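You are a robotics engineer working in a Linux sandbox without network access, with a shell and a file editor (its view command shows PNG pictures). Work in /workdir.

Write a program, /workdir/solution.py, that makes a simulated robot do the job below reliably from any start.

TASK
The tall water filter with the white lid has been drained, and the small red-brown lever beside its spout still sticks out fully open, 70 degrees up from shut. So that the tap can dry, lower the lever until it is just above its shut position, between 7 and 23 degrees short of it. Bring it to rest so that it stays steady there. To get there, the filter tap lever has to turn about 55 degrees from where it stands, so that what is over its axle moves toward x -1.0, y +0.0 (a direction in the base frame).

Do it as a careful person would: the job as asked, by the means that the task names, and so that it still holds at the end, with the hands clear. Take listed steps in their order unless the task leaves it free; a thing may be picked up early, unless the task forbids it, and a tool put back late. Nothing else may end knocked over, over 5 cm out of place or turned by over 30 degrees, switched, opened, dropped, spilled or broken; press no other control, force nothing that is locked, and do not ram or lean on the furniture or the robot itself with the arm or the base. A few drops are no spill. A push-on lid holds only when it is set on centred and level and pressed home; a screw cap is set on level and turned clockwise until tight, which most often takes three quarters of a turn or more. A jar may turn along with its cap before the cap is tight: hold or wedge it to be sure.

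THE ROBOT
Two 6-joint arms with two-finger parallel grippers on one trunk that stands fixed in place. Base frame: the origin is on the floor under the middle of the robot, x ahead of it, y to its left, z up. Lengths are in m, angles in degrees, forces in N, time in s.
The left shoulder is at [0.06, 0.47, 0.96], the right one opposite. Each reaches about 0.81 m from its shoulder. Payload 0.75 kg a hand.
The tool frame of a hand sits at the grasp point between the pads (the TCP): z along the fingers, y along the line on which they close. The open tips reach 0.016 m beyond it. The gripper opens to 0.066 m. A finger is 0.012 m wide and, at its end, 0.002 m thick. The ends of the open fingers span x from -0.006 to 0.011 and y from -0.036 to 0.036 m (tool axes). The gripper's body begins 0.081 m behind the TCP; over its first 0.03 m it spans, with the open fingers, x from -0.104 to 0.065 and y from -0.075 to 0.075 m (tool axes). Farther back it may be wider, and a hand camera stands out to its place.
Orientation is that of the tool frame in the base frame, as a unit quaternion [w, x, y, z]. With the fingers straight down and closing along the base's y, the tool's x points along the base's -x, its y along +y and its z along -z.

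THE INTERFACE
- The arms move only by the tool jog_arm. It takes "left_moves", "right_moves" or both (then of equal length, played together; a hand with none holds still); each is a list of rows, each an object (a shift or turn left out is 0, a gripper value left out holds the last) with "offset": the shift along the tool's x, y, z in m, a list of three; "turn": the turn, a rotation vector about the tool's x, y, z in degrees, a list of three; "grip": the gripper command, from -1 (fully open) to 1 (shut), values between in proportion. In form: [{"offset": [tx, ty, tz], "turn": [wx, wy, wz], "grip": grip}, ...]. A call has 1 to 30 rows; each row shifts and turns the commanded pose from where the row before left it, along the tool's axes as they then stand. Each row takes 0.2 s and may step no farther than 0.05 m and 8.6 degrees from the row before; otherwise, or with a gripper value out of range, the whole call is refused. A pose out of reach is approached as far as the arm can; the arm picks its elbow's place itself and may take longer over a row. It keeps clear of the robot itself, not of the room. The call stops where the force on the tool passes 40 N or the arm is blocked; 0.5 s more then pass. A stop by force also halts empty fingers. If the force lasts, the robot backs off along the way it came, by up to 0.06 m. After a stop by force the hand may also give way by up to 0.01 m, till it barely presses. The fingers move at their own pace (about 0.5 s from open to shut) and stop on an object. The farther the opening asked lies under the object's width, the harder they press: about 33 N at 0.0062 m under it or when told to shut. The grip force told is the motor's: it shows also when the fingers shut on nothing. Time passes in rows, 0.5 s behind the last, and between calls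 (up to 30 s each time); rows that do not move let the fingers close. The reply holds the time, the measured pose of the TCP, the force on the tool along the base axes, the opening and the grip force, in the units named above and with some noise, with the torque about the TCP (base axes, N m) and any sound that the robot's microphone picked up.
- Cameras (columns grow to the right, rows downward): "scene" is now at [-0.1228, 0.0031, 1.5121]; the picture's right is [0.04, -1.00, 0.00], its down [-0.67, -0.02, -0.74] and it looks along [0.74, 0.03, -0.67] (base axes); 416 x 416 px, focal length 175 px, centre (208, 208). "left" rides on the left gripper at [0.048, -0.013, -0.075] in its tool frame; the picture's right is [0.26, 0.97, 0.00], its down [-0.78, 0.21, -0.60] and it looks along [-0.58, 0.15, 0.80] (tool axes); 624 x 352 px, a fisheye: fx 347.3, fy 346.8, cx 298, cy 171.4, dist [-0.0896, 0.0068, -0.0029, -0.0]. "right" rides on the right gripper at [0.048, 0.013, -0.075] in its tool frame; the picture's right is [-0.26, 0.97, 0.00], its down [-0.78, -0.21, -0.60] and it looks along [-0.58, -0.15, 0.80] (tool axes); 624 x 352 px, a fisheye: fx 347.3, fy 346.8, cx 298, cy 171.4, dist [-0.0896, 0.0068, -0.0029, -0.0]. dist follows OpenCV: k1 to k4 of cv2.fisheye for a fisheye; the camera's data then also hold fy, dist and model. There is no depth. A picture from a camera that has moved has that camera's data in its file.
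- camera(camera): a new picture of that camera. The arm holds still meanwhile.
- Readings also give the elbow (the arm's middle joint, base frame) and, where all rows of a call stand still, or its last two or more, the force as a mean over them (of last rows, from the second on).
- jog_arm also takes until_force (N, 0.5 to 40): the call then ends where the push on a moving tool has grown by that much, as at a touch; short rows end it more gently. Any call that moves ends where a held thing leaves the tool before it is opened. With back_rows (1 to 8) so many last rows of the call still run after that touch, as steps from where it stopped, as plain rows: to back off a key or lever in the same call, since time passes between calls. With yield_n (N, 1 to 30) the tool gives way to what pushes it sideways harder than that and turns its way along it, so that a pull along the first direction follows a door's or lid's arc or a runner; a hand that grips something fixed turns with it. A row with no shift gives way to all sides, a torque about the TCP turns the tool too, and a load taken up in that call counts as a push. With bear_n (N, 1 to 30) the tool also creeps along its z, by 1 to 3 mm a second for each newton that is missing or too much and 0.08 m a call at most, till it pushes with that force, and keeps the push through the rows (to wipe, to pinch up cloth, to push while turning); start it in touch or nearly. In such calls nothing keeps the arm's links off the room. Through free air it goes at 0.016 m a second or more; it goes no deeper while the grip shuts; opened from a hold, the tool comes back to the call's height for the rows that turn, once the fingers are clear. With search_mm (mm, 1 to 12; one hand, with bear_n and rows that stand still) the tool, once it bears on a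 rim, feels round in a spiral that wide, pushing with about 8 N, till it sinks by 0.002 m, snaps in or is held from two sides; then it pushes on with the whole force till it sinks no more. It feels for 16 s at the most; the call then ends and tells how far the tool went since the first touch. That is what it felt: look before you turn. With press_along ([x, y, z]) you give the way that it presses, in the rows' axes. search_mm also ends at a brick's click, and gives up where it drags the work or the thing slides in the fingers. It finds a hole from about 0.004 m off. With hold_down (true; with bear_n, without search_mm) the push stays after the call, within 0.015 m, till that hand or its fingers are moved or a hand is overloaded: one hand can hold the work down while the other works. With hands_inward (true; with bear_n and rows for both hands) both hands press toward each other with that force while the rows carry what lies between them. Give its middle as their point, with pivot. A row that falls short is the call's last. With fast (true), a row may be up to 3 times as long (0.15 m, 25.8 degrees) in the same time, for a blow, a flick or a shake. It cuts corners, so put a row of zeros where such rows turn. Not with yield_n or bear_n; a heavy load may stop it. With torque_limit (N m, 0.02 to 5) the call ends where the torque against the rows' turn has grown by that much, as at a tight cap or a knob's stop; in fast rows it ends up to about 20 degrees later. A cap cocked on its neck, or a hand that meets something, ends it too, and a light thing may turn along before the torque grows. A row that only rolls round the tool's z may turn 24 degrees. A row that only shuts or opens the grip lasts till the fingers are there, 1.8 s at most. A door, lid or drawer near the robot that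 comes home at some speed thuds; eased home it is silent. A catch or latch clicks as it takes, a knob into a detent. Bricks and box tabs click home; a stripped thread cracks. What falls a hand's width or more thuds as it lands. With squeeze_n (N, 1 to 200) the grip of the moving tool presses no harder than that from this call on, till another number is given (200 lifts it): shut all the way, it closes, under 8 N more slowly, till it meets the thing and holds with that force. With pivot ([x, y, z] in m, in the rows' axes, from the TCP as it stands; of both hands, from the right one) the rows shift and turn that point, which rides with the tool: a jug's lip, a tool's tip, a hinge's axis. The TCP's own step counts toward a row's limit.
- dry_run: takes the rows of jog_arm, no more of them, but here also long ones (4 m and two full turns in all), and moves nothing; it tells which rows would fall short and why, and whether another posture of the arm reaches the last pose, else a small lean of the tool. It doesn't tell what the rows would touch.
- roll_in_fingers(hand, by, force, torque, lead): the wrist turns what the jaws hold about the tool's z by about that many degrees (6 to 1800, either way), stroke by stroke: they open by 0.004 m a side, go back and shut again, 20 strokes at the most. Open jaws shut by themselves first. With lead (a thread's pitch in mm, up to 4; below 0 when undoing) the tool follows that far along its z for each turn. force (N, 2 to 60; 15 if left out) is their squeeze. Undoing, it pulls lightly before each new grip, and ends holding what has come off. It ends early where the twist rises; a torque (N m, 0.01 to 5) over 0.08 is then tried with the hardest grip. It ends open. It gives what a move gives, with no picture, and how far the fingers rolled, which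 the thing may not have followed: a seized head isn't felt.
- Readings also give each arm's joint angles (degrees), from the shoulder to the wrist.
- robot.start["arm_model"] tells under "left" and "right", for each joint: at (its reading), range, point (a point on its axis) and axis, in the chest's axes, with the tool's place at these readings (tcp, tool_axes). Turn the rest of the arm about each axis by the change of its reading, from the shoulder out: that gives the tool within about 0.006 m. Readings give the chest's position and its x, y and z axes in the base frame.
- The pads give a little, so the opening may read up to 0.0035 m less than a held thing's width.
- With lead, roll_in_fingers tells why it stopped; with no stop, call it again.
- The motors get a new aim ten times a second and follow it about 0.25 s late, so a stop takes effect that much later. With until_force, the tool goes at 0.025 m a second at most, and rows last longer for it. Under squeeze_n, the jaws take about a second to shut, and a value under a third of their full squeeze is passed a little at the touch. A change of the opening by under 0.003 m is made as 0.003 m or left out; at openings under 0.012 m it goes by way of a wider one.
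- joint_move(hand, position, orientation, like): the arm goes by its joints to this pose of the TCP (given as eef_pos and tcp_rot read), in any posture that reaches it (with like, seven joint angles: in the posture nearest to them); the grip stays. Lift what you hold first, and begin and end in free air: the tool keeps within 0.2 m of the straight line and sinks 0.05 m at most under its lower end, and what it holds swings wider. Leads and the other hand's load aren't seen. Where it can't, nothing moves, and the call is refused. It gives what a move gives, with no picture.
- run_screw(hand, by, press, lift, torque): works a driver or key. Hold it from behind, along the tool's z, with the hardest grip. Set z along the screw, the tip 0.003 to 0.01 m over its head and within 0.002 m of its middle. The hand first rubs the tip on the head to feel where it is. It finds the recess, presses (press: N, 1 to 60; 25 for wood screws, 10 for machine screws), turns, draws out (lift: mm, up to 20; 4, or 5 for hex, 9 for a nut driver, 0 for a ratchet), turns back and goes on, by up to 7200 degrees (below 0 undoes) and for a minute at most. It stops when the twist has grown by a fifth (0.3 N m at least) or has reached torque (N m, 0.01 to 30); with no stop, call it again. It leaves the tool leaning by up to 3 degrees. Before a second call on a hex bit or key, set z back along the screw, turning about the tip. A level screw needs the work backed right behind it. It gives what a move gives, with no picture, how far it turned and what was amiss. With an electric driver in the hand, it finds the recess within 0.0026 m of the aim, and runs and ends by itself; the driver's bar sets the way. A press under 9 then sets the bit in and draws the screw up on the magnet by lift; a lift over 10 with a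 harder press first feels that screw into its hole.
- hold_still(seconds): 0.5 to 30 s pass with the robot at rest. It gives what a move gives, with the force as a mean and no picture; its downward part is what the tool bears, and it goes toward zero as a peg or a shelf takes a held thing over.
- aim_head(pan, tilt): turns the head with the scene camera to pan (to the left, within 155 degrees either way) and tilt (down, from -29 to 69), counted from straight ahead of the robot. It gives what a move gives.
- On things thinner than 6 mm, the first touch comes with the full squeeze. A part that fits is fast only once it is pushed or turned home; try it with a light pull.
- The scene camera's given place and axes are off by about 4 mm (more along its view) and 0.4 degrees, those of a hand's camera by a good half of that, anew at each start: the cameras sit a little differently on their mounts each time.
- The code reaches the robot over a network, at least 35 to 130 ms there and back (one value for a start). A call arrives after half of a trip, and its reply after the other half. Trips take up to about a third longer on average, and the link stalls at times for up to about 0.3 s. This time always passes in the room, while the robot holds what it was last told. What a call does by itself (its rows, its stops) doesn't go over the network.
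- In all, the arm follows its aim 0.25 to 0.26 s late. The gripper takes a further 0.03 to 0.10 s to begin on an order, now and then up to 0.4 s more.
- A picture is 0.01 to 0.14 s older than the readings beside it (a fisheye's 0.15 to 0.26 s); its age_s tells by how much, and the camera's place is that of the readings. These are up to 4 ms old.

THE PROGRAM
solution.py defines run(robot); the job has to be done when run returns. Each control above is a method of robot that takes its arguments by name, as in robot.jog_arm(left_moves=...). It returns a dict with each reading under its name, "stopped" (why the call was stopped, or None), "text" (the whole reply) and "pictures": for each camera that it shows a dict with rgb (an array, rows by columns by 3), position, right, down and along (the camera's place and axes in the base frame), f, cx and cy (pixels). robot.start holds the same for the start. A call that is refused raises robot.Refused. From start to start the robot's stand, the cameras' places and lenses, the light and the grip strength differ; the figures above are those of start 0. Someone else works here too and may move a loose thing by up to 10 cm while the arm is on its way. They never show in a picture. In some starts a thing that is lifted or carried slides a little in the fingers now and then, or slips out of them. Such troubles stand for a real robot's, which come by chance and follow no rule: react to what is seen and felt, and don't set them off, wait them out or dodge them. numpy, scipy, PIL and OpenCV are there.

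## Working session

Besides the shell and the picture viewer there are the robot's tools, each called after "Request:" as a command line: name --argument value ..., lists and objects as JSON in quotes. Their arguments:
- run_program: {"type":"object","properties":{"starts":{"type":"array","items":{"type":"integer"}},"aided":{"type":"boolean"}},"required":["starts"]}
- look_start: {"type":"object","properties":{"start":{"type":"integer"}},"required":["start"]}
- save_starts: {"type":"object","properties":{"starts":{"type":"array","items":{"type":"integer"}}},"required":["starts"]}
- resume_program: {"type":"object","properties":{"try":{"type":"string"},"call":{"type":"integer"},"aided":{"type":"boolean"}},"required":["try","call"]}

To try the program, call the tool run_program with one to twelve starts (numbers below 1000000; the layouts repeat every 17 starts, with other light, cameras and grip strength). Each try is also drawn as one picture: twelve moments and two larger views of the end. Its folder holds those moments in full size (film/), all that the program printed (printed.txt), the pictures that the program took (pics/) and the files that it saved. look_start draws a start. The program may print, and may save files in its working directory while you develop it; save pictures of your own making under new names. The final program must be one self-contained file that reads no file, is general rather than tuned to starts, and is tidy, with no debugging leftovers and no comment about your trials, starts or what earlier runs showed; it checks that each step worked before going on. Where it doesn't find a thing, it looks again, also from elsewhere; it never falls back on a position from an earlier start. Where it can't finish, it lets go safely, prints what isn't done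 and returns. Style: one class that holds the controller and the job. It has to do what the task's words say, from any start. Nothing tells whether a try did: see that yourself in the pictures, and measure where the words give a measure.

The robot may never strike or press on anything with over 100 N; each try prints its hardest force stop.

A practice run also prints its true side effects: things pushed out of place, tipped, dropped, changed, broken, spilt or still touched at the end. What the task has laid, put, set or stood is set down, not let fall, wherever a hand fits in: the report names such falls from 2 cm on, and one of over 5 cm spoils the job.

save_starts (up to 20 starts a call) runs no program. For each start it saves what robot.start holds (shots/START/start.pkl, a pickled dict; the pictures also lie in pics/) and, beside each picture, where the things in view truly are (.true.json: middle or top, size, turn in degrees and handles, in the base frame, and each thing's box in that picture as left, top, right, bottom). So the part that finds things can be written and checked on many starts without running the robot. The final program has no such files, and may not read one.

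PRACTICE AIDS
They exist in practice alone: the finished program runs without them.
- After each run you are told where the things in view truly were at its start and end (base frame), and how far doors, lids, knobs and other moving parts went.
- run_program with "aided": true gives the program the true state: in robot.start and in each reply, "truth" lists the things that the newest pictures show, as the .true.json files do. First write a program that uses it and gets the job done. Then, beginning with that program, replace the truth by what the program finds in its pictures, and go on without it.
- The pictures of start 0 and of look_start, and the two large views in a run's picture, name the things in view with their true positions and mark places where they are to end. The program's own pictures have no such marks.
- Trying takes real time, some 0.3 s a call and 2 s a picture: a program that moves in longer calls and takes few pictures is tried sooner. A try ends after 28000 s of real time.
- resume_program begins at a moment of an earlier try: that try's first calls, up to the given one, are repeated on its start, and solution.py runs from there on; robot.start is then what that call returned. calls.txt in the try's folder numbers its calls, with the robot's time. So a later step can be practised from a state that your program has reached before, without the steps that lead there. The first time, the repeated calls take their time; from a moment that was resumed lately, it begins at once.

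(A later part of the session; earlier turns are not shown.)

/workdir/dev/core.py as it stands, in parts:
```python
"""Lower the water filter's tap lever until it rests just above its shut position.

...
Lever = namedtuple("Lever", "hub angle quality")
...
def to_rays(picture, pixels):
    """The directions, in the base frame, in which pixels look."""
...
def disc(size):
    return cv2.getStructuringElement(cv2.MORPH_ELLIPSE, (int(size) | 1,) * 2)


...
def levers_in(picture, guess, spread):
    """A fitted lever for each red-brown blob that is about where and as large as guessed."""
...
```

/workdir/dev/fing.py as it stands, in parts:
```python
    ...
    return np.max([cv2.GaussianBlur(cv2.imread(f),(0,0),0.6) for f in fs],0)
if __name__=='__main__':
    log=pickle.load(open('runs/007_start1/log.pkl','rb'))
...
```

View /workdir/dev/m.png

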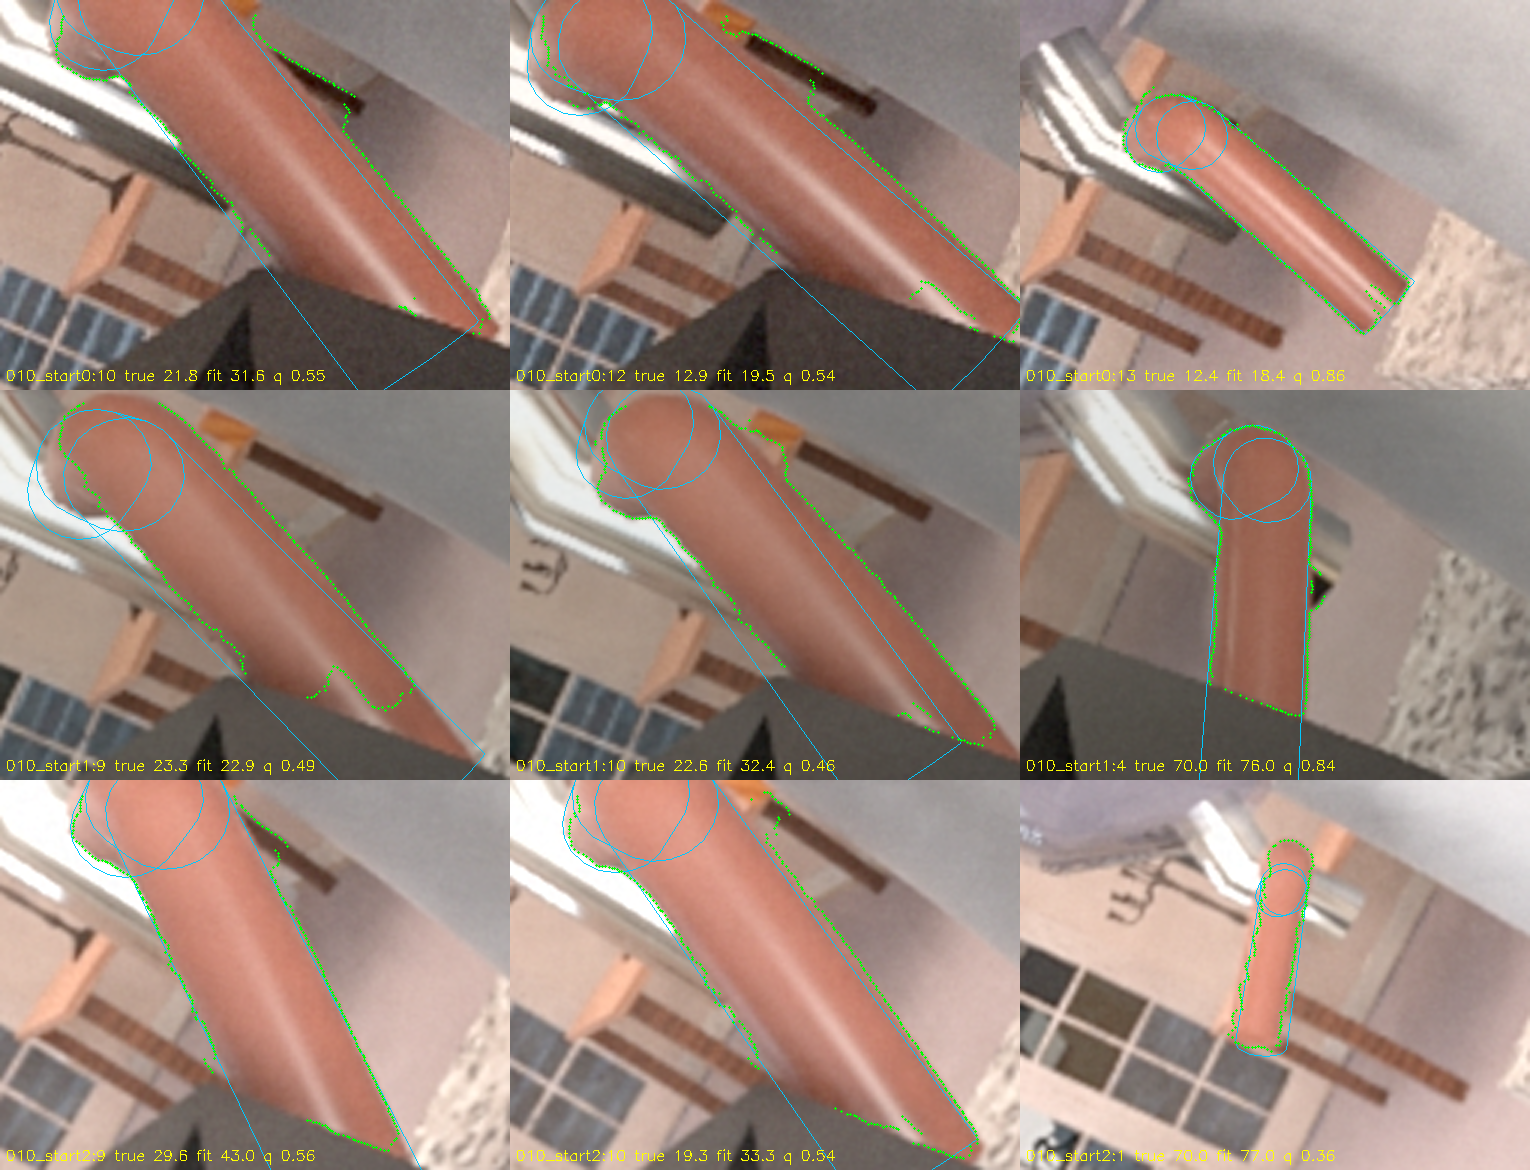

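Request:
run_program --starts '[3,4,5,6,7,8,9,10,11,12,13,14]' --aided true

```text
start 3: the program ran to its end; ended at 60 s after 42 calls; force stops 0; side effects: none; picture: runs/011_start3/film.png
truly, at the start (base frame, m): filter tap lever middle [0.564, -0.048, 1.055], turned to 70.0 degrees (shut 0.0, open 70.0)
truly, at the end (base frame, m): filter tap lever middle [0.575, -0.048, 1.043], turned to 13.0 degrees (shut 0.0, open 70.0); water filter tank middle [0.717, -0.022, 1.055], turned -90.0 degrees; filter top tank middle [0.715, -0.022, 1.216], turned -90.0 degrees; slim vase middle [0.727, 0.115, 1.09], turned -90.0 degrees; filter lid middle [0.715, -0.023, 1.314], turned -90.0 degrees; glass cake stand middle [0.864, -0.335, 0.977], turned -90.0 degrees; tied tulip bunch middle [0.73, 0.104, 1.241], turned -90.0 degrees; crumb brush middle [0.883, -0.345, 1.049], turned -1.0 degrees
truly, parts that move: filter tap lever turns from 0 (shut) to 70 (open) degrees: 70 at the start, 13 to 70 on the way, 13 at the end; bin lid turns from 0 (shut) to 100 (open) degrees: -0 at the start, -0 to -0 on the way, -0 at the end
found [ 0.606 -0.051  1.05 ] 75 0.91 [-0.2, -17.2, 0.0, 140.6, -61.8, -53.6, -87.6]
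 1 t17 hub [ 593.9  -60.4 1051.8] fit 76.2 ang - true 70.0 q 0.79 pusher 85 r 51 y -149 cpu 0.9
 2 t19 hub [ 593.4  -53.8 1052.2] fit 74.7 ang - true 70.0 q 0.81 pusher 91 r 55 y -109 cpu 0.9
eye [-4.8  0.4 -0.4] [21.2, 17.1, 0.0, 109.0, -48.7, -47.9, -97.4]
 3 t22 hub [ 589.   -54.4 1050.1] fit 75.5 ang - true 70.0 q 0.85 pusher 89 r 37 y -65 cpu 0.8
 4 t27 hub [ 589.9  -53.8 1049.7] fit 77.2 ang 71.6 true 70.0 q 0.82 pusher 106 r 53 y -26 cpu 0.3
 5 t31 hub [ 588.8  -53.5 1050.7] fit 73.0 ang 67.5 true 67.2 q 0.73 pusher 104 r 36 y -0 cpu 0.5
 6 t33 hub [ 589.7  -52.6 1050.4] fit 62.8 ang 57.2 true 55.0 q 0.66 pusher 89 r 36 y -1 cpu 0.7
 7 t36 hub [ 588.9  -53.7 1051.4] fit 51.6 ang 46.1 true 43.6 q 0.57 pusher 72 r 35 y -0 cpu 0.5
 8 t39 hub [ 587.4  -54.  1051.3] fit 39.3 ang 33.8 true 33.4 q 0.63 pusher 59 r 34 y 1 cpu 0.4
 9 t41 hub [ 587.4  -54.1 1051.1] fit 34.8 ang 29.3 true 27.3 q 0.66 pusher 55 r 35 y 1 cpu 1.0
10 t44 hub [ 590.8  -49.8 1053.5] fit 31.7 ang 26.2 true 20.5 q 0.50 pusher 48 r 41 y -4 cpu 0.6
11 t46 hub [ 587.1  -54.4 1051.2] fit 20.1 ang 14.6 true 13.6 q 0.71 pusher 41 r 38 y 0 cpu 0.6
12 t55 hub [ 589.2  -54.4 1049.4] fit 19.9 ang 14.3 true 13.0 q 0.84 pusher 84 r 43 y -63 cpu 0.2
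13 t60 hub [ 589.1  -54.6 1050.1] fit 20.0 ang 14.5 true 13.0 q 0.82 pusher 84 r 43 y -65 cpu 0.3

start 4: the program ran to its end; ended at 61 s after 44 calls; force stops 0; side effects: none; picture: runs/011_start4/film.png
truly, at the start (base frame, m): filter tap lever middle [0.564, 0.052, 1.055], turned to 70.0 degrees (shut 0.0, open 70.0); slim vase middle [0.727, 0.215, 1.09], turned -90.0 degrees
truly, at the end (base frame, m): filter tap lever middle [0.575, 0.052, 1.043], turned to 11.5 degrees (shut 0.0, open 70.0); water filter tank middle [0.717, 0.078, 1.055], turned -90.0 degrees; filter top tank middle [0.715, 0.078, 1.216], turned -90.0 degrees; slim vase middle [0.727, 0.215, 1.09], turned -90.0 degrees; filter lid middle [0.715, 0.077, 1.314], turned -90.0 degrees; glass cake stand middle [0.864, -0.235, 0.977], turned -90.0 degrees; tied tulip bunch middle [0.73, 0.204, 1.241], turned -90.0 degrees; crumb brush middle [0.883, -0.245, 1.049], turned -1.0 degrees
truly, parts that move: filter tap lever turns from 0 (shut) to 70 (open) degrees: 70 at the start, 11.5 to 70 on the way, 11.5 at the end; bin lid turns from 0 (shut) to 100 (open) degrees: -0 at the start, -0 to -0 on the way, -0 at the end
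found [0.582 0.054 1.061] 77 0.86 [25.5, -12.2, 0.0, 137.7, -31.6, -38.9, -109.6]
 1 t18 hub [ 579.2   68.  1055.4] fit 77.4 ang - true 70.0 q 0.66 pusher 93 r 64 y -170 cpu 0.9
 2 t20 hub [ 578.5   62.3 1055.8] fit 76.5 ang - true 70.0 q 0.76 pusher 88 r 55 y -95 cpu 0.7
eye [-3.6  2.  -4.4] [38.0, 25.1, 0.0, 95.4, -30.9, -34.2, -108.2]
 3 t23 hub [ 575.5   53.8 1052.1] fit 76.5 ang - true 70.0 q 0.81 pusher 87 r 38 y -52 cpu 0.4
 4 t27 hub [ 574.4   51.8 1051.5] fit 79.7 ang 73.2 true 70.0 q 0.83 pusher 110 r 51 y -23 cpu 0.4
 5 t31 hub [ 575.8   51.7 1052. ] fit 78.5 ang 72.0 true 69.5 q 0.79 pusher 104 r 38 y -0 cpu 0.3
 6 t33 hub [ 576.2   52.6 1051.5] fit 68.6 ang 62.1 true 59.4 q 0.75 pusher 92 r 39 y -1 cpu 0.5
 7 t36 hub [ 575.9   52.5 1051.1] fit 57.5 ang 51.0 true 49.0 q 0.79 pusher 79 r 39 y -0 cpu 0.4
 8 t38 hub [ 574.8   50.7 1051.8] fit 48.9 ang 42.4 true 40.6 q 0.72 pusher 67 r 37 y 2 cpu 0.5
 9 t40 hub [ 576.9   51.6 1052.4] fit 42.4 ang 35.9 true 32.8 q 0.74 pusher 57 r 39 y 1 cpu 0.4
10 t43 hub [ 579.7   54.2 1053.7] fit 35.6 ang 29.1 true 22.7 q 0.56 pusher 50 r 43 y -2 cpu 0.4
11 t44 hub [ 577.1   51.6 1053. ] fit 27.4 ang 20.9 true 17.5 q 0.68 pusher 44 r 40 y 1 cpu 0.5
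12 t47 hub [ 577.2   51.5 1052.7] fit 22.3 ang 15.8 true 12.9 q 0.68 pusher 40 r 41 y 0 cpu 0.4
13 t56 hub [ 574.6   52.5 1052.7] fit 20.6 ang 14.1 true 11.5 q 0.86 pusher 83 r 41 y -61 cpu 0.2
14 t61 hub [ 574.5   51.5 1053.3] fit 20.9 ang 14.4 true 11.5 q 0.80 pusher 87 r 42 y -58 cpu 0.3

start 5: the program ran to its end; ended at 59 s after 46 calls; force stops 0; side effects: none; picture: runs/011_start5/film.png
truly, at the start (base frame, m): filter tap lever middle [0.564, 0.002, 1.055], turned to 70.0 degrees (shut 0.0, open 70.0)
truly, at the end (base frame, m): filter tap lever middle [0.575, 0.002, 1.043], turned to 14.1 degrees (shut 0.0, open 70.0); water filter tank middle [0.717, 0.028, 1.055], turned -90.0 degrees; filter top tank middle [0.715, 0.028, 1.216], turned -90.0 degrees; slim vase middle [0.727, 0.165, 1.09], turned -90.0 degrees; filter lid middle [0.715, 0.027, 1.314], turned -90.0 degrees; glass cake stand middle [0.864, -0.285, 0.977], turned -90.0 degrees; tied tulip bunch middle [0.73, 0.154, 1.241], turned -90.0 degrees; crumb brush middle [0.883, -0.295, 1.049], turned -1.0 degrees
truly, parts that move: filter tap lever turns from 0 (shut) to 70 (open) degrees: 70 at the start, 14.1 to 70 on the way, 14.1 at the end; bin lid turns from 0 (shut) to 100 (open) degrees: -0 at the start, -0 to -0 on the way, -0 at the end
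found [0.584 0.002 1.063] 75 0.96 [13.2, -16.0, 0.0, 139.8, -48.1, -44.9, -97.1]
 1 t16 hub [ 583.3   -5.1 1062.6] fit 75.5 ang - true 70.0 q 0.85 pusher 85 r 66 y -149 cpu 0.9
 2 t18 hub [ 582.9   -5.2 1061.6] fit 74.8 ang - true 70.0 q 0.85 pusher 92 r 55 y -101 cpu 0.6
eye [-1.2  0.4 -0.8] [29.3, 18.2, 0.0, 104.6, -41.8, -40.6, -101.5]
 3 t21 hub [ 581.6   -5.4 1059.5] fit 75.5 ang - true 70.0 q 0.83 pusher 83 r 42 y -63 cpu 0.6
 4 t25 hub [ 581.9   -5.  1057. ] fit 77.7 ang 72.2 true 70.0 q 0.79 pusher 111 r 53 y -25 cpu 0.3
 5 t29 hub [ 581.4   -4.9 1056.2] fit 75.4 ang 69.9 true 68.8 q 0.75 pusher 107 r 37 y 0 cpu 0.4
 6 t32 hub [ 581.8   -5.3 1056.3] fit 68.4 ang 63.0 true 60.7 q 0.76 pusher 97 r 37 y -0 cpu 0.6
 7 t34 hub [ 581.5   -6.4 1056.9] fit 57.6 ang 52.1 true 50.5 q 0.77 pusher 83 r 36 y 2 cpu 0.3
 8 t36 hub [ 581.7   -6.9 1058.2] fit 46.9 ang 41.4 true 38.5 q 0.67 pusher 62 r 40 y 3 cpu 0.3
 9 t38 hub [ 583.7   -4.4 1059.4] fit 35.0 ang 29.5 true 24.7 q 0.64 pusher 51 r 40 y 1 cpu 0.3
10 t40 hub [ 582.1   -6.6 1058.3] fit 28.2 ang 22.8 true 20.1 q 0.71 pusher 47 r 38 y 3 cpu 0.5
11 t42 hub [ 580.8   -7.7 1058.6] fit 24.8 ang 19.3 true 18.2 q 0.68 pusher 43 r 38 y 4 cpu 0.3
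12 t44 hub [ 580.9   -7.5 1058.2] fit 23.2 ang 17.7 true 16.2 q 0.73 pusher 42 r 39 y 4 cpu 0.4
13 t46 hub [ 580.9   -7.5 1058.3] fit 21.8 ang 16.4 true 14.8 q 0.72 pusher 41 r 39 y 4 cpu 0.4
14 t54 hub [ 582.    -7.5 1058.9] fit 21.0 ang 15.6 true 14.1 q 0.94 pusher 79 r 44 y -60 cpu 0.4
15 t59 hub [ 581.5   -7.9 1059.5] fit 21.1 ang 15.6 true 14.1 q 0.83 pusher 79 r 43 y -63 cpu 0.2

start 6: the program ran to its end; ended at 52 s after 39 calls; force stops 0; side effects: none; picture: runs/011_start6/film.png
truly, at the start (base frame, m): filter tap lever middle [0.564, -0.048, 1.055], turned to 70.0 degrees (shut 0.0, open 70.0)
truly, at the end (base frame, m): filter tap lever middle [0.575, -0.048, 1.043], turned to 13.9 degrees (shut 0.0, open 70.0); water filter tank middle [0.717, -0.022, 1.055], turned -90.0 degrees; filter top tank middle [0.715, -0.022, 1.216], turned -90.0 degrees; slim vase middle [0.727, 0.115, 1.09], turned -90.0 degrees; filter lid middle [0.715, -0.023, 1.314], turned -90.0 degrees; glass cake stand middle [0.864, -0.335, 0.977], turned -90.0 degrees; tied tulip bunch middle [0.73, 0.104, 1.241], turned -90.0 degrees; crumb brush middle [0.883, -0.345, 1.049], turned -1.0 degrees
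truly, parts that move: filter tap lever turns from 0 (shut) to 70 (open) degrees: 70 at the start, 13.9 to 70 on the way, 13.9 at the end; bin lid turns from 0 (shut) to 100 (open) degrees: -0 at the start, -0 to -0 on the way, -0 at the end
found [ 0.567 -0.048  1.062] 71 0.69 [-0.4, -15.0, 0.0, 142.1, -59.7, -55.6, -91.7]
 1 t15 hub [ 571.1  -22.  1061. ] fit 71.0 ang - true 70.0 q 0.57 pusher 91 r 68 y -184 cpu 1.4
 2 t18 hub [ 571.   -39.4 1062.8] fit 71.5 ang - true 70.0 q 0.53 pusher 87 r 55 y -83 cpu 0.4
eye [-2.4  1.2 -3.6] [28.0, 15.7, 0.0, 109.3, -41.9, -43.1, -102.1]
 3 t20 hub [ 568.   -43.9 1060.5] fit 71.8 ang - true 70.0 q 0.74 pusher 84 r 39 y -56 cpu 0.2
 4 t24 hub [ 572.2  -42.2 1057.4] fit 74.4 ang 72.6 true 70.0 q 0.77 pusher 105 r 57 y -26 cpu 0.6
 5 t28 hub [ 573.6  -42.1 1056.2] fit 64.7 ang 62.9 true 58.0 q 0.71 pusher 97 r 37 y -1 cpu 0.2
 6 t30 hub [ 572.2  -42.7 1057.4] fit 49.8 ang 48.0 true 46.8 q 0.66 pusher 78 r 37 y 0 cpu 0.3
 7 t33 hub [ 572.7  -40.1 1061.3] fit 37.2 ang 35.4 true 37.1 q 0.45 pusher 59 r 39 y -1 cpu 0.4
 8 t35 hub [ 573.5  -44.4 1060.8] fit 35.9 ang 34.1 true 26.9 q 0.55 pusher 52 r 41 y 4 cpu 0.3
 9 t37 hub [ 570.1  -48.2 1059.3] fit 23.1 ang 21.3 true 17.9 q 0.42 pusher 43 r 36 y 8 cpu 0.3
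10 t38 hub [ 571.2  -42.5 1057.6] fit 13.8 ang 11.9 true 14.3 q 0.44 pusher 41 r 38 y 0 cpu 0.3
11 t47 hub [ 569.   -45.6 1059.3] fit 18.9 ang 17.0 true 13.9 q 0.89 pusher 80 r 40 y -56 cpu 0.3
12 t52 hub [ 569.2  -46.  1059.5] fit 19.0 ang 17.1 true 13.9 q 0.90 pusher 82 r 42 y -60 cpu 0.3

start 7: the program ran to its end; ended at 58 s after 40 calls; force stops 0; side effects: none; picture: runs/011_start7/film.png
truly, at the start (base frame, m): filter tap lever middle [0.564, 0.052, 1.055], turned to 70.0 degrees (shut 0.0, open 70.0); slim vase middle [0.727, 0.215, 1.09], turned -90.0 degrees
truly, at the end (base frame, m): filter tap lever middle [0.575, 0.052, 1.043], turned to 13.5 degrees (shut 0.0, open 70.0); water filter tank middle [0.717, 0.078, 1.055], turned -90.0 degrees; filter top tank middle [0.715, 0.078, 1.216], turned -90.0 degrees; slim vase middle [0.727, 0.215, 1.09], turned -90.0 degrees; filter lid middle [0.715, 0.077, 1.314], turned -90.0 degrees; glass cake stand middle [0.864, -0.235, 0.977], turned -90.0 degrees; tied tulip bunch middle [0.73, 0.204, 1.241], turned -90.0 degrees; crumb brush middle [0.883, -0.245, 1.049], turned -1.0 degrees
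truly, parts that move: filter tap lever turns from 0 (shut) to 70 (open) degrees: 70 at the start, 13.5 to 70 on the way, 13.5 at the end; bin lid turns from 0 (shut) to 100 (open) degrees: -0 at the start, -0 to -0 on the way, -0 at the end
found [0.602 0.058 1.043] 73 0.73 [26.3, -11.1, 0.0, 137.9, -29.7, -39.9, -111.6]
 1 t18 hub [ 604.2   73.7 1057.5] fit 76.9 ang - true 70.0 q 0.66 pusher 75 r 71 y -173 cpu 0.8
 2 t20 hub [ 594.6   38.2 1058.1] fit 75.9 ang - true 70.0 q 0.66 pusher 87 r 46 y -64 cpu 0.8
eye [-3.2 -0.8  0.4] [36.8, 28.9, 0.0, 88.5, -35.3, -32.2, -103.6]
 3 t22 hub [ 593.1   38.8 1057.3] fit 76.7 ang - true 70.0 q 0.69 pusher 84 r 41 y -66 cpu 0.4
 4 t27 hub [ 593.    41.5 1052.8] fit 79.4 ang 72.7 true 70.0 q 0.75 pusher 113 r 53 y -26 cpu 0.3
 5 t31 hub [ 594.    43.4 1051.9] fit 75.2 ang 68.5 true 64.8 q 0.69 pusher 108 r 38 y -3 cpu 0.3
 6 t34 hub [ 594.7   44.  1051.5] fit 63.2 ang 56.4 true 54.1 q 0.68 pusher 95 r 37 y -4 cpu 0.3
 7 t36 hub [ 592.3   38.8 1053.9] fit 54.2 ang 47.5 true 44.9 q 0.68 pusher 77 r 37 y 2 cpu 0.3
 8 t38 hub [ 593.9   39.2 1055.5] fit 46.4 ang 39.7 true 35.1 q 0.61 pusher 63 r 37 y 1 cpu 0.7
 9 t41 hub [ 595.9   41.5 1056.8] fit 36.4 ang 29.7 true 22.8 q 0.54 pusher 52 r 42 y -0 cpu 0.8
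10 t43 hub [ 592.    37.2 1055.5] fit 23.0 ang 16.3 true 14.4 q 0.64 pusher 41 r 40 y 5 cpu 0.7
11 t52 hub [ 593.5   38.6 1055.2] fit 21.2 ang 14.4 true 13.5 q 0.89 pusher 78 r 45 y -62 cpu 0.5
12 t58 hub [ 593.2   37.6 1056.6] fit 21.6 ang 14.8 true 13.5 q 0.70 pusher 77 r 44 y -64 cpu 0.3

start 8: the program ran to its end; ended at 64 s after 48 calls; force stops 0; side effects: none; picture: runs/011_start8/film.png
truly, at the start (base frame, m): filter tap lever middle [0.564, 0.002, 1.055], turned to 70.0 degrees (shut 0.0, open 70.0)
truly, at the end (base frame, m): filter tap lever middle [0.575, 0.002, 1.043], turned to 12.3 degrees (shut 0.0, open 70.0); water filter tank middle [0.717, 0.028, 1.055], turned -90.0 degrees; filter top tank middle [0.715, 0.028, 1.216], turned -90.0 degrees; slim vase middle [0.727, 0.165, 1.09], turned -90.0 degrees; filter lid middle [0.715, 0.027, 1.314], turned -90.0 degrees; glass cake stand middle [0.864, -0.285, 0.977], turned -90.0 degrees; tied tulip bunch middle [0.73, 0.154, 1.241], turned -90.0 degrees; crumb brush middle [0.883, -0.295, 1.049], turned -1.0 degrees
truly, parts that move: filter tap lever turns from 0 (shut) to 70 (open) degrees: 70 at the start, 12.3 to 70 on the way, 12.3 at the end; bin lid turns from 0 (shut) to 100 (open) degrees: -0 at the start, -0 to -0 on the way, -0 at the end
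found [0.579 0.008 1.063] 74 0.89 [14.4, -15.0, 0.0, 139.8, -46.2, -44.6, -98.9]
 1 t17 hub [ 560.5   25.9 1042.1] fit 71.8 ang - true 70.0 q 0.74 pusher 110 r 50 y -174 cpu 0.9
 2 t20 hub [ 562.4   23.9 1049.3] fit 70.4 ang - true 70.0 q 0.76 pusher 83 r 59 y -98 cpu 0.7
eye [-2.8  0.  -1.6] [34.9, 20.0, 0.0, 106.6, -31.5, -40.8, -110.5]
 3 t22 hub [ 561.3   18.1 1050.1] fit 70.8 ang - true 70.0 q 0.78 pusher 78 r 42 y -57 cpu 0.6
 4 t27 hub [ 563.3   13.7 1051.7] fit 71.8 ang 71.0 true 70.0 q 0.78 pusher 99 r 54 y -20 cpu 0.7
 5 t31 hub [ 564.3   12.8 1052.4] fit 67.0 ang 66.2 true 65.8 q 0.76 pusher 95 r 38 y -1 cpu 0.3
 6 t34 hub [ 564.1   14.7 1051.9] fit 54.3 ang 53.5 true 52.6 q 0.75 pusher 77 r 38 y -0 cpu 0.6
 7 t36 hub [ 563.5   14.1 1052. ] fit 46.5 ang 45.7 true 43.9 q 0.74 pusher 65 r 37 y 0 cpu 0.5
 8 t38 hub [ 563.6   14.9 1051.7] fit 35.0 ang 34.2 true 32.0 q 0.74 pusher 53 r 38 y -1 cpu 0.3
 9 t40 hub [ 563.4   15.1 1051.9] fit 24.5 ang 23.7 true 21.4 q 0.66 pusher 45 r 37 y -0 cpu 0.4
10 t43 hub [ 563.3   15.3 1051.5] fit 21.4 ang 20.6 true 18.9 q 0.71 pusher 42 r 37 y -1 cpu 0.4
11 t44 hub [ 563.5   15.1 1051.8] fit 21.1 ang 20.3 true 18.0 q 0.69 pusher 41 r 38 y -0 cpu 0.4
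12 t46 hub [ 563.6   15.2 1051.7] fit 20.2 ang 19.4 true 17.2 q 0.70 pusher 41 r 38 y -0 cpu 0.4
13 t48 hub [ 563.4   14.9 1052. ] fit 19.2 ang 18.4 true 15.9 q 0.70 pusher 39 r 38 y -1 cpu 0.4
14 t49 hub [ 563.1   15.4 1051.7] fit 16.0 ang 15.2 true 13.0 q 0.72 pusher 37 r 38 y -1 cpu 0.5
15 t58 hub [ 560.8   17.6 1048.3] fit 13.4 ang 12.6 true 12.3 q 0.82 pusher 88 r 40 y -67 cpu 0.5
16 t64 hub [ 560.7   17.  1048.9] fit 13.6 ang 12.8 true 12.3 q 0.73 pusher 80 r 45 y -61 cpu 0.3

start 9: the program ran to its end; ended at 59 s after 44 calls; force stops 0; side effects: none; picture: runs/011_start9/film.png
truly, at the start (base frame, m): filter tap lever middle [0.564, 0.052, 1.055], turned to 70.0 degrees (shut 0.0, open 70.0); slim vase middle [0.727, 0.215, 1.09], turned -90.0 degrees
truly, at the end (base frame, m): filter tap lever middle [0.576, 0.052, 1.043], turned to 10.2 degrees (shut 0.0, open 70.0); water filter tank middle [0.717, 0.078, 1.055], turned -90.0 degrees; filter top tank middle [0.715, 0.078, 1.216], turned -90.0 degrees; slim vase middle [0.727, 0.215, 1.09], turned -90.0 degrees; filter lid middle [0.715, 0.077, 1.314], turned -90.0 degrees; glass cake stand middle [0.864, -0.235, 0.977], turned -90.0 degrees; tied tulip bunch middle [0.73, 0.204, 1.241], turned -90.0 degrees; crumb brush middle [0.883, -0.245, 1.049], turned -1.0 degrees
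truly, parts that move: filter tap lever turns from 0 (shut) to 70 (open) degrees: 70 at the start, 10.2 to 70 on the way, 10.2 at the end; bin lid turns from 0 (shut) to 100 (open) degrees: -0 at the start, -0 to -0 on the way, -0 at the end
found [0.569 0.045 1.073] 71 0.69 [23.5, -13.2, 0.0, 138.1, -35.5, -39.2, -106.6]
 1 t17 hub [ 566.1   76.3 1061.9] fit 70.9 ang - true 70.0 q 0.42 pusher 97 r 63 y -186 cpu 0.8
 2 t19 hub [ 568.    53.1 1066.8] fit 72.2 ang - true 70.0 q 0.54 pusher 83 r 56 y -77 cpu 0.5
eye [-4.4  0.   2. ] [39.8, 23.8, 0.0, 96.0, -28.5, -33.0, -110.6]
 3 t21 hub [ 566.    55.2 1063.4] fit 72.0 ang - true 70.0 q 0.71 pusher 86 r 41 y -67 cpu 0.6
 4 t26 hub [ 569.4   56.3 1061.5] fit 72.7 ang 70.7 true 70.0 q 0.77 pusher 106 r 56 y -27 cpu 0.6
 5 t30 hub [ 571.1   56.8 1059.9] fit 71.2 ang 69.2 true 65.9 q 0.69 pusher 104 r 38 y -1 cpu 0.4
 6 t33 hub [ 569.9   57.5 1060.5] fit 56.0 ang 54.1 true 54.5 q 0.70 pusher 87 r 38 y -1 cpu 0.4
 7 t35 hub [ 570.    57.4 1061.6] fit 49.1 ang 47.1 true 45.2 q 0.66 pusher 72 r 38 y -1 cpu 0.4
 8 t37 hub [ 568.3   51.9 1062.5] fit 40.6 ang 38.6 true 35.2 q 0.60 pusher 59 r 35 y 4 cpu 0.5
 9 t40 hub [ 569.9   56.1 1065.6] fit 28.5 ang 26.5 true 23.2 q 0.43 pusher 47 r 40 y 1 cpu 0.4
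10 t41 hub [ 567.8   51.9 1062.6] fit 23.1 ang 21.2 true 17.9 q 0.47 pusher 44 r 36 y 5 cpu 0.7
11 t44 hub [ 567.3   51.8 1062.5] fit 19.1 ang 17.1 true 14.2 q 0.49 pusher 39 r 38 y 5 cpu 0.4
12 t45 hub [ 567.3   51.5 1062.6] fit 15.6 ang 13.6 true 10.6 q 0.52 pusher 35 r 38 y 5 cpu 0.3
13 t54 hub [ 566.4   54.2 1063.4] fit 14.4 ang 12.4 true 10.2 q 0.84 pusher 81 r 41 y -64 cpu 0.3
14 t59 hub [ 566.6   54.5 1063.1] fit 14.6 ang 12.7 true 10.2 q 0.89 pusher 83 r 44 y -66 cpu 0.2

start 10: the program ran to its end; ended at 56 s after 42 calls; force stops 0; side effects: none; picture: runs/011_start10/film.png
truly, at the start (base frame, m): filter tap lever middle [0.564, 0.002, 1.055], turned to 70.0 degrees (shut 0.0, open 70.0)
truly, at the end (base frame, m): filter tap lever middle [0.574, 0.002, 1.043], turned to 15.0 degrees (shut 0.0, open 70.0); water filter tank middle [0.717, 0.028, 1.055], turned -90.0 degrees; filter top tank middle [0.715, 0.028, 1.216], turned -90.0 degrees; slim vase middle [0.727, 0.165, 1.09], turned -90.0 degrees; filter lid middle [0.715, 0.027, 1.314], turned -90.0 degrees; glass cake stand middle [0.864, -0.285, 0.977], turned -90.0 degrees; tied tulip bunch middle [0.73, 0.154, 1.241], turned -90.0 degrees; crumb brush middle [0.883, -0.295, 1.049], turned -1.0 degrees
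truly, parts that move: filter tap lever turns from 0 (shut) to 70 (open) degrees: 70 at the start, 15 to 70 on the way, 15 at the end; bin lid turns from 0 (shut) to 100 (open) degrees: -0 at the start, -0 to -0 on the way, -0 at the end
found [ 0.603 -0.006  1.055] 75 0.9 [10.9, -16.9, 0.0, 139.3, -51.8, -45.6, -93.6]
 1 t17 hub [ 593.2    6.  1046.8] fit 75.0 ang - true 70.0 q 0.74 pusher 96 r 55 y -168 cpu 0.8
 2 t19 hub [ 590.6    3.3 1048.8] fit 73.7 ang - true 70.0 q 0.73 pusher 87 r 53 y -99 cpu 0.5
eye [-4.4 -0.8  0.4] [29.9, 22.1, 0.0, 102.2, -39.6, -41.6, -103.1]
 3 t21 hub [ 586.6    3.  1048.4] fit 73.8 ang - true 70.0 q 0.80 pusher 81 r 39 y -65 cpu 0.4
 4 t26 hub [ 586.3   -0.  1048.5] fit 76.0 ang 72.2 true 70.0 q 0.71 pusher 107 r 53 y -21 cpu 0.3
 5 t29 hub [ 587.4    2.  1048.3] fit 71.8 ang 67.9 true 65.9 q 0.67 pusher 104 r 39 y -2 cpu 0.4
 6 t31 hub [ 587.5    3.  1047.4] fit 59.2 ang 55.4 true 53.9 q 0.59 pusher 91 r 38 y -3 cpu 0.5
 7 t34 hub [ 586.7    3.1 1051.2] fit 44.6 ang 40.8 true 41.8 q 0.48 pusher 68 r 38 y -4 cpu 0.2
 8 t36 hub [5.854e+02 7.000e-01 1.050e+03] fit 36.0 ang 32.1 true 30.5 q 0.66 pusher 58 r 35 y -2 cpu 0.5
 9 t38 hub [ 5.841e+02 -3.000e-01  1.051e+03] fit 27.7 ang 23.9 true 23.4 q 0.52 pusher 48 r 37 y 0 cpu 0.2
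10 t39 hub [ 586.6    3.2 1052.4] fit 26.4 ang 22.6 true 19.7 q 0.51 pusher 46 r 39 y -3 cpu 0.4
11 t42 hub [ 5.8380e+02 -2.0000e-01  1.0504e+03] fit 19.6 ang 15.8 true 16.0 q 0.59 pusher 40 r 38 y 1 cpu 0.6
12 t50 hub [ 5.8650e+02 -5.0000e-01  1.0484e+03] fit 21.6 ang 17.7 true 15.0 q 0.84 pusher 83 r 43 y -65 cpu 0.4
13 t55 hub [ 586.8   -0.  1047.9] fit 21.2 ang 17.4 true 15.0 q 0.82 pusher 82 r 44 y -66 cpu 0.3

start 11: the program ran to its end; ended at 61 s after 46 calls; force stops 0; side effects: none; picture: runs/011_start11/film.png
truly, at the start (base frame, m): filter tap lever middle [0.564, 0.052, 1.055], turned to 70.0 degrees (shut 0.0, open 70.0)
truly, at the end (base frame, m): filter tap lever middle [0.575, 0.052, 1.043], turned to 12.8 degrees (shut 0.0, open 70.0); water filter tank middle [0.717, 0.078, 1.055], turned -90.0 degrees; filter top tank middle [0.715, 0.078, 1.216], turned -90.0 degrees; slim vase middle [0.727, 0.215, 1.09], turned -90.0 degrees; filter lid middle [0.715, 0.077, 1.314], turned -90.0 degrees; glass cake stand middle [0.864, -0.235, 0.977], turned -90.0 degrees; tied tulip bunch middle [0.73, 0.204, 1.241], turned -90.0 degrees; crumb brush middle [0.883, -0.245, 1.049], turned -1.0 degrees
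truly, parts that move: filter tap lever turns from 0 (shut) to 70 (open) degrees: 70 at the start, 12.8 to 70 on the way, 12.8 at the end; bin lid turns from 0 (shut) to 100 (open) degrees: -0 at the start, -0 to -0 on the way, -0 at the end
found [0.592 0.051 1.057] 72 0.86 [24.9, -12.6, 0.0, 137.9, -32.8, -39.3, -108.6]
 1 t17 hub [ 590.1   73.2 1050.6] fit 71.3 ang - true 70.0 q 0.46 pusher 94 r 64 y -179 cpu 0.9
 2 t20 hub [ 585.8   48.1 1057.3] fit 70.6 ang - true 70.0 q 0.63 pusher 82 r 50 y -76 cpu 0.4
eye [-4.8 -0.4  0.8] [37.6, 27.5, 0.0, 92.0, -32.0, -33.7, -107.4]
 3 t22 hub [ 583.    45.2 1055.1] fit 72.8 ang - true 70.0 q 0.82 pusher 85 r 39 y -63 cpu 0.3
 4 t26 hub [ 584.    44.8 1055.1] fit 74.3 ang 71.6 true 70.0 q 0.79 pusher 106 r 53 y -23 cpu 0.6
 5 t30 hub [ 584.3   46.5 1054.8] fit 70.8 ang 68.0 true 68.3 q 0.69 pusher 102 r 37 y -2 cpu 0.3
 6 t32 hub [ 583.9   48.2 1054.1] fit 59.5 ang 56.8 true 58.5 q 0.58 pusher 92 r 36 y -4 cpu 0.6
 7 t35 hub [ 584.1   47.1 1055.4] fit 51.6 ang 48.9 true 45.9 q 0.71 pusher 73 r 38 y -2 cpu 0.4
 8 t37 hub [ 584.    48.8 1055.8] fit 41.7 ang 39.0 true 37.2 q 0.64 pusher 62 r 36 y -3 cpu 0.7
 9 t40 hub [ 582.5   47.1 1056. ] fit 31.4 ang 28.7 true 29.3 q 0.63 pusher 54 r 35 y -2 cpu 0.5
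10 t41 hub [ 580.2   46.6 1055.2] fit 20.6 ang 17.8 true 21.7 q 0.48 pusher 46 r 34 y -2 cpu 0.4
11 t43 hub [ 585.    48.9 1058.3] fit 29.1 ang 26.3 true 21.1 q 0.46 pusher 47 r 40 y -4 cpu 0.6
12 t45 hub [ 582.7   46.7 1056.5] fit 23.1 ang 20.4 true 16.6 q 0.60 pusher 43 r 37 y -2 cpu 0.6
13 t47 hub [ 582.1   45.3 1055.9] fit 19.1 ang 16.4 true 14.4 q 0.72 pusher 41 r 36 y -0 cpu 0.4
14 t56 hub [ 582.6   44.9 1054.4] fit 16.4 ang 13.6 true 12.8 q 0.88 pusher 87 r 41 y -65 cpu 0.3
15 t61 hub [ 582.9   45.  1054.8] fit 17.5 ang 14.7 true 12.8 q 0.92 pusher 79 r 45 y -65 cpu 0.2

start 12: the program ran to its end; ended at 56 s after 44 calls; force stops 0; side effects: none; picture: runs/011_start12/film.png
truly, at the start (base frame, m): filter tap lever middle [0.564, 0.002, 1.055], turned to 70.0 degrees (shut 0.0, open 70.0)
truly, at the end (base frame, m): filter tap lever middle [0.575, 0.002, 1.043], turned to 13.8 degrees (shut 0.0, open 70.0); water filter tank middle [0.717, 0.028, 1.055], turned -90.0 degrees; filter top tank middle [0.715, 0.028, 1.216], turned -90.0 degrees; slim vase middle [0.727, 0.165, 1.09], turned -90.0 degrees; filter lid middle [0.715, 0.027, 1.314], turned -90.0 degrees; glass cake stand middle [0.864, -0.285, 0.977], turned -90.0 degrees; tied tulip bunch middle [0.73, 0.154, 1.241], turned -90.0 degrees; crumb brush middle [0.883, -0.295, 1.049], turned -1.0 degrees
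truly, parts that move: filter tap lever turns from 0 (shut) to 70 (open) degrees: 70 at the start, 13.8 to 70 on the way, 13.8 at the end; bin lid turns from 0 (shut) to 100 (open) degrees: -0 at the start, -0 to -0 on the way, -0 at the end
found [ 0.577 -0.006  1.062] 72 0.9 [11.2, -14.9, 0.0, 140.8, -49.0, -47.5, -97.4]
 1 t17 hub [ 576.2   12.9 1059.3] fit 71.2 ang - true 70.0 q 0.58 pusher 90 r 65 y -177 cpu 0.6
 2 t19 hub [ 576.2    1.8 1061.9] fit 72.9 ang - true 70.0 q 0.56 pusher 85 r 56 y -88 cpu 0.3
eye [-0.4 -1.6 -4.8] [32.2, 19.4, 0.0, 104.0, -37.4, -39.4, -104.0]
 3 t21 hub [ 5.7210e+02 -1.0000e-01  1.0624e+03] fit 72.6 ang - true 70.0 q 0.83 pusher 75 r 38 y -58 cpu 0.4
 4 t25 hub [ 573.6   -1.1 1062.2] fit 72.4 ang 69.8 true 70.0 q 0.93 pusher 104 r 53 y -23 cpu 0.3
 5 t29 hub [5.7390e+02 3.0000e-01 1.0613e+03] fit 65.1 ang 62.5 true 62.7 q 0.83 pusher 94 r 38 y -2 cpu 0.5
 6 t32 hub [ 5.7360e+02 -2.0000e-01  1.0618e+03] fit 54.1 ang 51.5 true 50.5 q 0.78 pusher 77 r 37 y -0 cpu 0.3
 7 t34 hub [5.7420e+02 1.0000e-01 1.0627e+03] fit 45.9 ang 43.3 true 40.5 q 0.75 pusher 65 r 35 y -1 cpu 0.5
 8 t36 hub [ 572.5   -1.3 1062.3] fit 30.7 ang 28.1 true 25.9 q 0.75 pusher 51 r 35 y -0 cpu 0.3
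 9 t38 hub [ 5.7270e+02 -3.0000e-01  1.0625e+03] fit 21.2 ang 18.6 true 16.9 q 0.75 pusher 42 r 37 y -1 cpu 0.3
10 t40 hub [ 571.9   -1.2 1062.3] fit 19.2 ang 16.6 true 15.8 q 0.77 pusher 41 r 36 y 1 cpu 0.3
11 t41 hub [5.7280e+02 1.0000e-01 1.0625e+03] fit 19.6 ang 17.0 true 15.1 q 0.76 pusher 41 r 36 y -1 cpu 0.3
12 t43 hub [5.7190e+02 4.0000e-01 1.0626e+03] fit 17.7 ang 15.1 true 14.8 q 0.72 pusher 40 r 36 y -1 cpu 0.2
13 t51 hub [ 5.7170e+02 -3.0000e-01  1.0609e+03] fit 15.8 ang 13.2 true 13.8 q 0.88 pusher 77 r 40 y -61 cpu 0.2
14 t56 hub [ 5.713e+02 -5.000e-01  1.062e+03] fit 16.2 ang 13.6 true 13.8 q 0.85 pusher 76 r 42 y -59 cpu 0.1

start 13: the program ran to its end; ended at 57 s after 44 calls; force stops 0; side effects: none; picture: runs/011_start13/film.png
truly, at the start (base frame, m): filter tap lever middle [0.564, 0.002, 1.055], turned to 70.0 degrees (shut 0.0, open 70.0)
truly, at the end (base frame, m): filter tap lever middle [0.574, 0.002, 1.044], turned to 17.1 degrees (shut 0.0, open 70.0); water filter tank middle [0.717, 0.028, 1.055], turned -90.0 degrees; filter top tank middle [0.715, 0.028, 1.216], turned -90.0 degrees; slim vase middle [0.727, 0.165, 1.09], turned -90.0 degrees; filter lid middle [0.715, 0.027, 1.314], turned -90.0 degrees; glass cake stand middle [0.864, -0.285, 0.977], turned -90.0 degrees; tied tulip bunch middle [0.73, 0.154, 1.241], turned -90.0 degrees; crumb brush middle [0.883, -0.295, 1.049], turned -1.0 degrees
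truly, parts that move: filter tap lever turns from 0 (shut) to 70 (open) degrees: 70 at the start, 17.1 to 70 on the way, 17.1 at the end; bin lid turns from 0 (shut) to 100 (open) degrees: -0 at the start, -0 to -0 on the way, -0 at the end
found [0.61  0.011 1.045] 75 0.84 [15.2, -15.5, 0.0, 139.5, -45.7, -43.8, -98.7]
 1 t16 hub [ 596.8   -8.6 1047.2] fit 76.6 ang - true 70.0 q 0.81 pusher 83 r 53 y -138 cpu 0.5
 2 t18 hub [ 595.3   -5.8 1048.8] fit 75.2 ang - true 70.0 q 0.75 pusher 88 r 56 y -102 cpu 0.5
eye [-9.2  0.8  1.2] [28.3, 21.4, 0.0, 103.3, -41.3, -42.5, -101.4]
 3 t20 hub [ 591.    -2.3 1044.3] fit 75.5 ang - true 70.0 q 0.83 pusher 93 r 38 y -71 cpu 0.4
 4 t25 hub [ 590.2   -1.5 1045.2] fit 75.6 ang 70.1 true 70.0 q 0.78 pusher 105 r 51 y -24 cpu 0.5
 5 t28 hub [ 5.8970e+02 -5.0000e-01  1.0465e+03] fit 67.3 ang 61.9 true 63.6 q 0.58 pusher 98 r 36 y -1 cpu 0.4
 6 t31 hub [5.8980e+02 6.0000e-01 1.0461e+03] fit 55.9 ang 50.4 true 52.9 q 0.61 pusher 85 r 36 y -2 cpu 0.5
 7 t33 hub [ 595.1    1.2 1050.1] fit 45.3 ang 39.9 true 42.9 q 0.55 pusher 68 r 43 y -3 cpu 0.6
 8 t35 hub [ 590.7    3.6 1048.6] fit 37.1 ang 31.6 true 34.4 q 0.50 pusher 58 r 37 y -5 cpu 0.4
 9 t37 hub [5.8910e+02 2.0000e-01 1.0487e+03] fit 30.3 ang 24.9 true 25.9 q 0.58 pusher 49 r 38 y -1 cpu 0.5
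10 t39 hub [ 591.4   -1.4 1052.6] fit 26.0 ang 20.5 true 22.7 q 0.54 pusher 45 r 43 y 0 cpu 0.5
11 t41 hub [ 590.7   -1.8 1052. ] fit 23.7 ang 18.2 true 20.8 q 0.54 pusher 43 r 42 y 1 cpu 0.6
12 t43 hub [5.8870e+02 1.0000e-01 1.0501e+03] fit 20.9 ang 15.4 true 17.9 q 0.46 pusher 40 r 40 y -2 cpu 0.5
13 t52 hub [ 5.9060e+02 -9.0000e-01  1.0433e+03] fit 23.5 ang 18.1 true 17.1 q 0.78 pusher 90 r 42 y -67 cpu 0.3
14 t57 hub [ 5.906e+02 -8.000e-01  1.043e+03] fit 23.1 ang 17.6 true 17.1 q 0.80 pusher 91 r 42 y -67 cpu 0.4

start 14: the program ran to its end; ended at 57 s after 44 calls; force stops 0; side effects: none; picture: runs/011_start14/film.png
truly, at the start (base frame, m): filter tap lever middle [0.564, 0.002, 1.055], turned to 70.0 degrees (shut 0.0, open 70.0)
truly, at the end (base frame, m): filter tap lever middle [0.576, 0.002, 1.043], turned to 10.4 degrees (shut 0.0, open 70.0); water filter tank middle [0.717, 0.028, 1.055], turned -90.0 degrees; filter top tank middle [0.715, 0.028, 1.216], turned -90.0 degrees; slim vase middle [0.727, 0.165, 1.09], turned -90.0 degrees; filter lid middle [0.715, 0.027, 1.314], turned -90.0 degrees; glass cake stand middle [0.864, -0.285, 0.977], turned -90.0 degrees; tied tulip bunch middle [0.73, 0.154, 1.241], turned -90.0 degrees; crumb brush middle [0.883, -0.295, 1.049], turned -1.0 degrees
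truly, parts that move: filter tap lever turns from 0 (shut) to 70 (open) degrees: 70 at the start, 10.4 to 70 on the way, 10.4 at the end; bin lid turns from 0 (shut) to 100 (open) degrees: -0 at the start, -0 to -0 on the way, -0 at the end
found [0.577 0.002 1.056] 72 0.79 [13.3, -14.2, 0.0, 141.0, -45.8, -46.8, -100.3]
 1 t16 hub [ 578.8    2.7 1068.8] fit 73.6 ang - true 70.0 q 0.76 pusher 77 r 69 y -158 cpu 0.5
 2 t18 hub [5.7790e+02 8.0000e-01 1.0675e+03] fit 72.9 ang - true 70.0 q 0.72 pusher 89 r 56 y -98 cpu 0.3
eye [-5.6  1.6  0. ] [30.8, 17.9, 0.0, 104.5, -39.9, -39.6, -102.0]
 3 t20 hub [ 5.7530e+02 -6.0000e-01  1.0618e+03] fit 73.6 ang - true 70.0 q 0.79 pusher 92 r 41 y -62 cpu 0.8
 4 t25 hub [ 576.8   -1.1 1059.5] fit 75.3 ang 71.7 true 70.0 q 0.78 pusher 109 r 55 y -23 cpu 0.4
 5 t29 hub [5.782e+02 1.000e+00 1.058e+03] fit 70.1 ang 66.5 true 64.2 q 0.68 pusher 101 r 39 y -3 cpu 0.4
 6 t31 hub [ 578.6    1.2 1057.9] fit 58.1 ang 54.5 true 52.2 q 0.66 pusher 86 r 39 y -2 cpu 0.6
 7 t34 hub [ 579.6    1.5 1063.3] fit 43.8 ang 40.2 true 40.8 q 0.53 pusher 64 r 42 y -3 cpu 0.2
 8 t36 hub [ 577.1   -3.7 1061. ] fit 36.9 ang 33.3 true 28.6 q 0.62 pusher 55 r 37 y 3 cpu 0.4
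 9 t38 hub [ 578.1   -2.1 1062. ] fit 29.0 ang 25.4 true 19.6 q 0.65 pusher 47 r 39 y 2 cpu 0.5
10 t40 hub [ 575.8   -4.5 1060.7] fit 22.7 ang 19.2 true 16.2 q 0.66 pusher 43 r 37 y 4 cpu 0.4
11 t42 hub [ 575.7   -4.5 1060.3] fit 21.3 ang 17.7 true 14.8 q 0.73 pusher 41 r 38 y 4 cpu 0.7
12 t44 hub [ 575.8   -4.9 1060.6] fit 17.2 ang 13.6 true 10.9 q 0.74 pusher 37 r 38 y 4 cpu 0.4
13 t52 hub [ 575.3   -3.5 1062. ] fit 16.5 ang 13.0 true 10.4 q 0.85 pusher 82 r 42 y -61 cpu 0.3
14 t57 hub [ 575.2   -3.9 1062.5] fit 17.0 ang 13.4 true 10.4 q 0.84 pusher 83 r 43 y -64 cpu 0.3
```

```bash
cd /workdir; nproc; cat > dev/t_shape.py <<'E'
import sys; sys.path.insert(0,'dev')
import core,pickle,numpy as np,cv2,glob
from core import *
from multiprocessing import Pool
np.set_printoptions(suppress=True,precision=2,linewidth=150)
def edges(f):
    out=[]
    log=pickle.load(open(f,'rb'))
    orig=core.fit_lever;keep=[]
    def spy(p,e,g,s):
        r=orig(p,e,g,s);keep.append((r,e));return r
    core.fit_lever=spy
    for i,l in enumerate(log):
        if i<3 or not l.get('fit'): continue
        p=l['p'];p['hidden']=cv2.dilate(p['hidden'].astype(np.uint8),disc(7))>0
        keep.clear();levers_in(p,Lever(*l['guess']),l['spread'])
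        if not keep: continue
        g=max(keep,key=lambda k:k[0].quality)
        out.append(dict(i=i,eye=p['position'],rays=to_rays(p,g[1]),fit=tuple(g[0]),true=l['truth']['now'],stand=l['spread']>0.01))
    core.fit_lever=orig
    return out
if __name__=='__main__':
    fs=sorted(glob.glob('runs/01[01]*/log.pkl'))
    with Pool(4) as P: r=P.map(edges,fs)
    pickle.dump(dict(zip(fs,r)),open('dev/edges.pkl','wb'))
    for f,o in zip(fs,r):
        z=o[0]['fit'][1]-70
        print(f,np.array([x['fit'][1]-z-x['true'] for x in o]).round(1))
E
time python3 dev/t_shape.py
```

```text
2
runs/010_start0/log.pkl [ 0.  -1.9 -2.8  0.4  0.2  0.2  2.5  5.1  2.7  2.7  1.1  0.9]
runs/010_start1/log.pkl [ 0.   3.3  1.5  3.7  3.4  3.3  7.7 -0.9  2.2  1.5  1.8  0.1  1.1]
runs/010_start2/log.pkl [0.  1.4 1.3 4.  2.5 2.9 2.7 5.6 1.9 2.4 2.4]
runs/011_start10/log.pkl [ 0.   3.   2.2  2.2 -0.8  0.8  0.8  3.   0.   2.7  2.4]
runs/011_start11/log.pkl [0.  1.7 0.7 3.  4.2 4.1 2.3 5.8 5.4 3.7 1.8 0.8 1.9]
runs/011_start12/log.pkl [ 0.  -0.2 -0.2  0.9  2.8  2.2  1.3  0.7  2.   0.3 -0.6 -0.2]
runs/011_start13/log.pkl [ 0.   0.1 -1.5 -3.9 -1.8 -2.2 -1.1 -0.  -0.3  0.8  1.   0.5]
runs/011_start14/log.pkl [0.  2.5 2.5 3.2 2.1 3.6 5.7 2.9 3.  2.7 2.6 3. ]
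runs/011_start3/log.pkl [ 0.   1.8  0.2  2.4  3.8  2.   2.8 -2.1  1.1  1.3  1.5]
runs/011_start4/log.pkl [0.  2.3 3.1 2.8 1.8 2.1 3.3 3.7 3.5 2.8 2.6 2.9]
runs/011_start5/log.pkl [0.  2.5 1.2 2.4 1.7 2.  5.  2.5 1.3 1.8 1.6 1.5 1.5]
runs/011_start6/log.pkl [ 0.   2.8  5.1  1.8  2.3  7.2  3.4 -2.2  3.1  3.2]
runs/011_start7/log.pkl [0.  3.  3.7 2.5 2.5 4.4 6.8 2.  0.9 1.3]
runs/011_start8/log.pkl [ 0.   1.1  0.7  1.3  1.9 -2.2  2.4  2.5  2.3  2.2  2.4  2.2  0.3  0.5]
runs/011_start9/log.pkl [ 0.   0.7  3.3 -0.4  3.1  4.9  9.   4.4  3.6  3.6  2.2  2.5]
real	0m40.060s
user	1m15.684s
sys	0m0.789s
```

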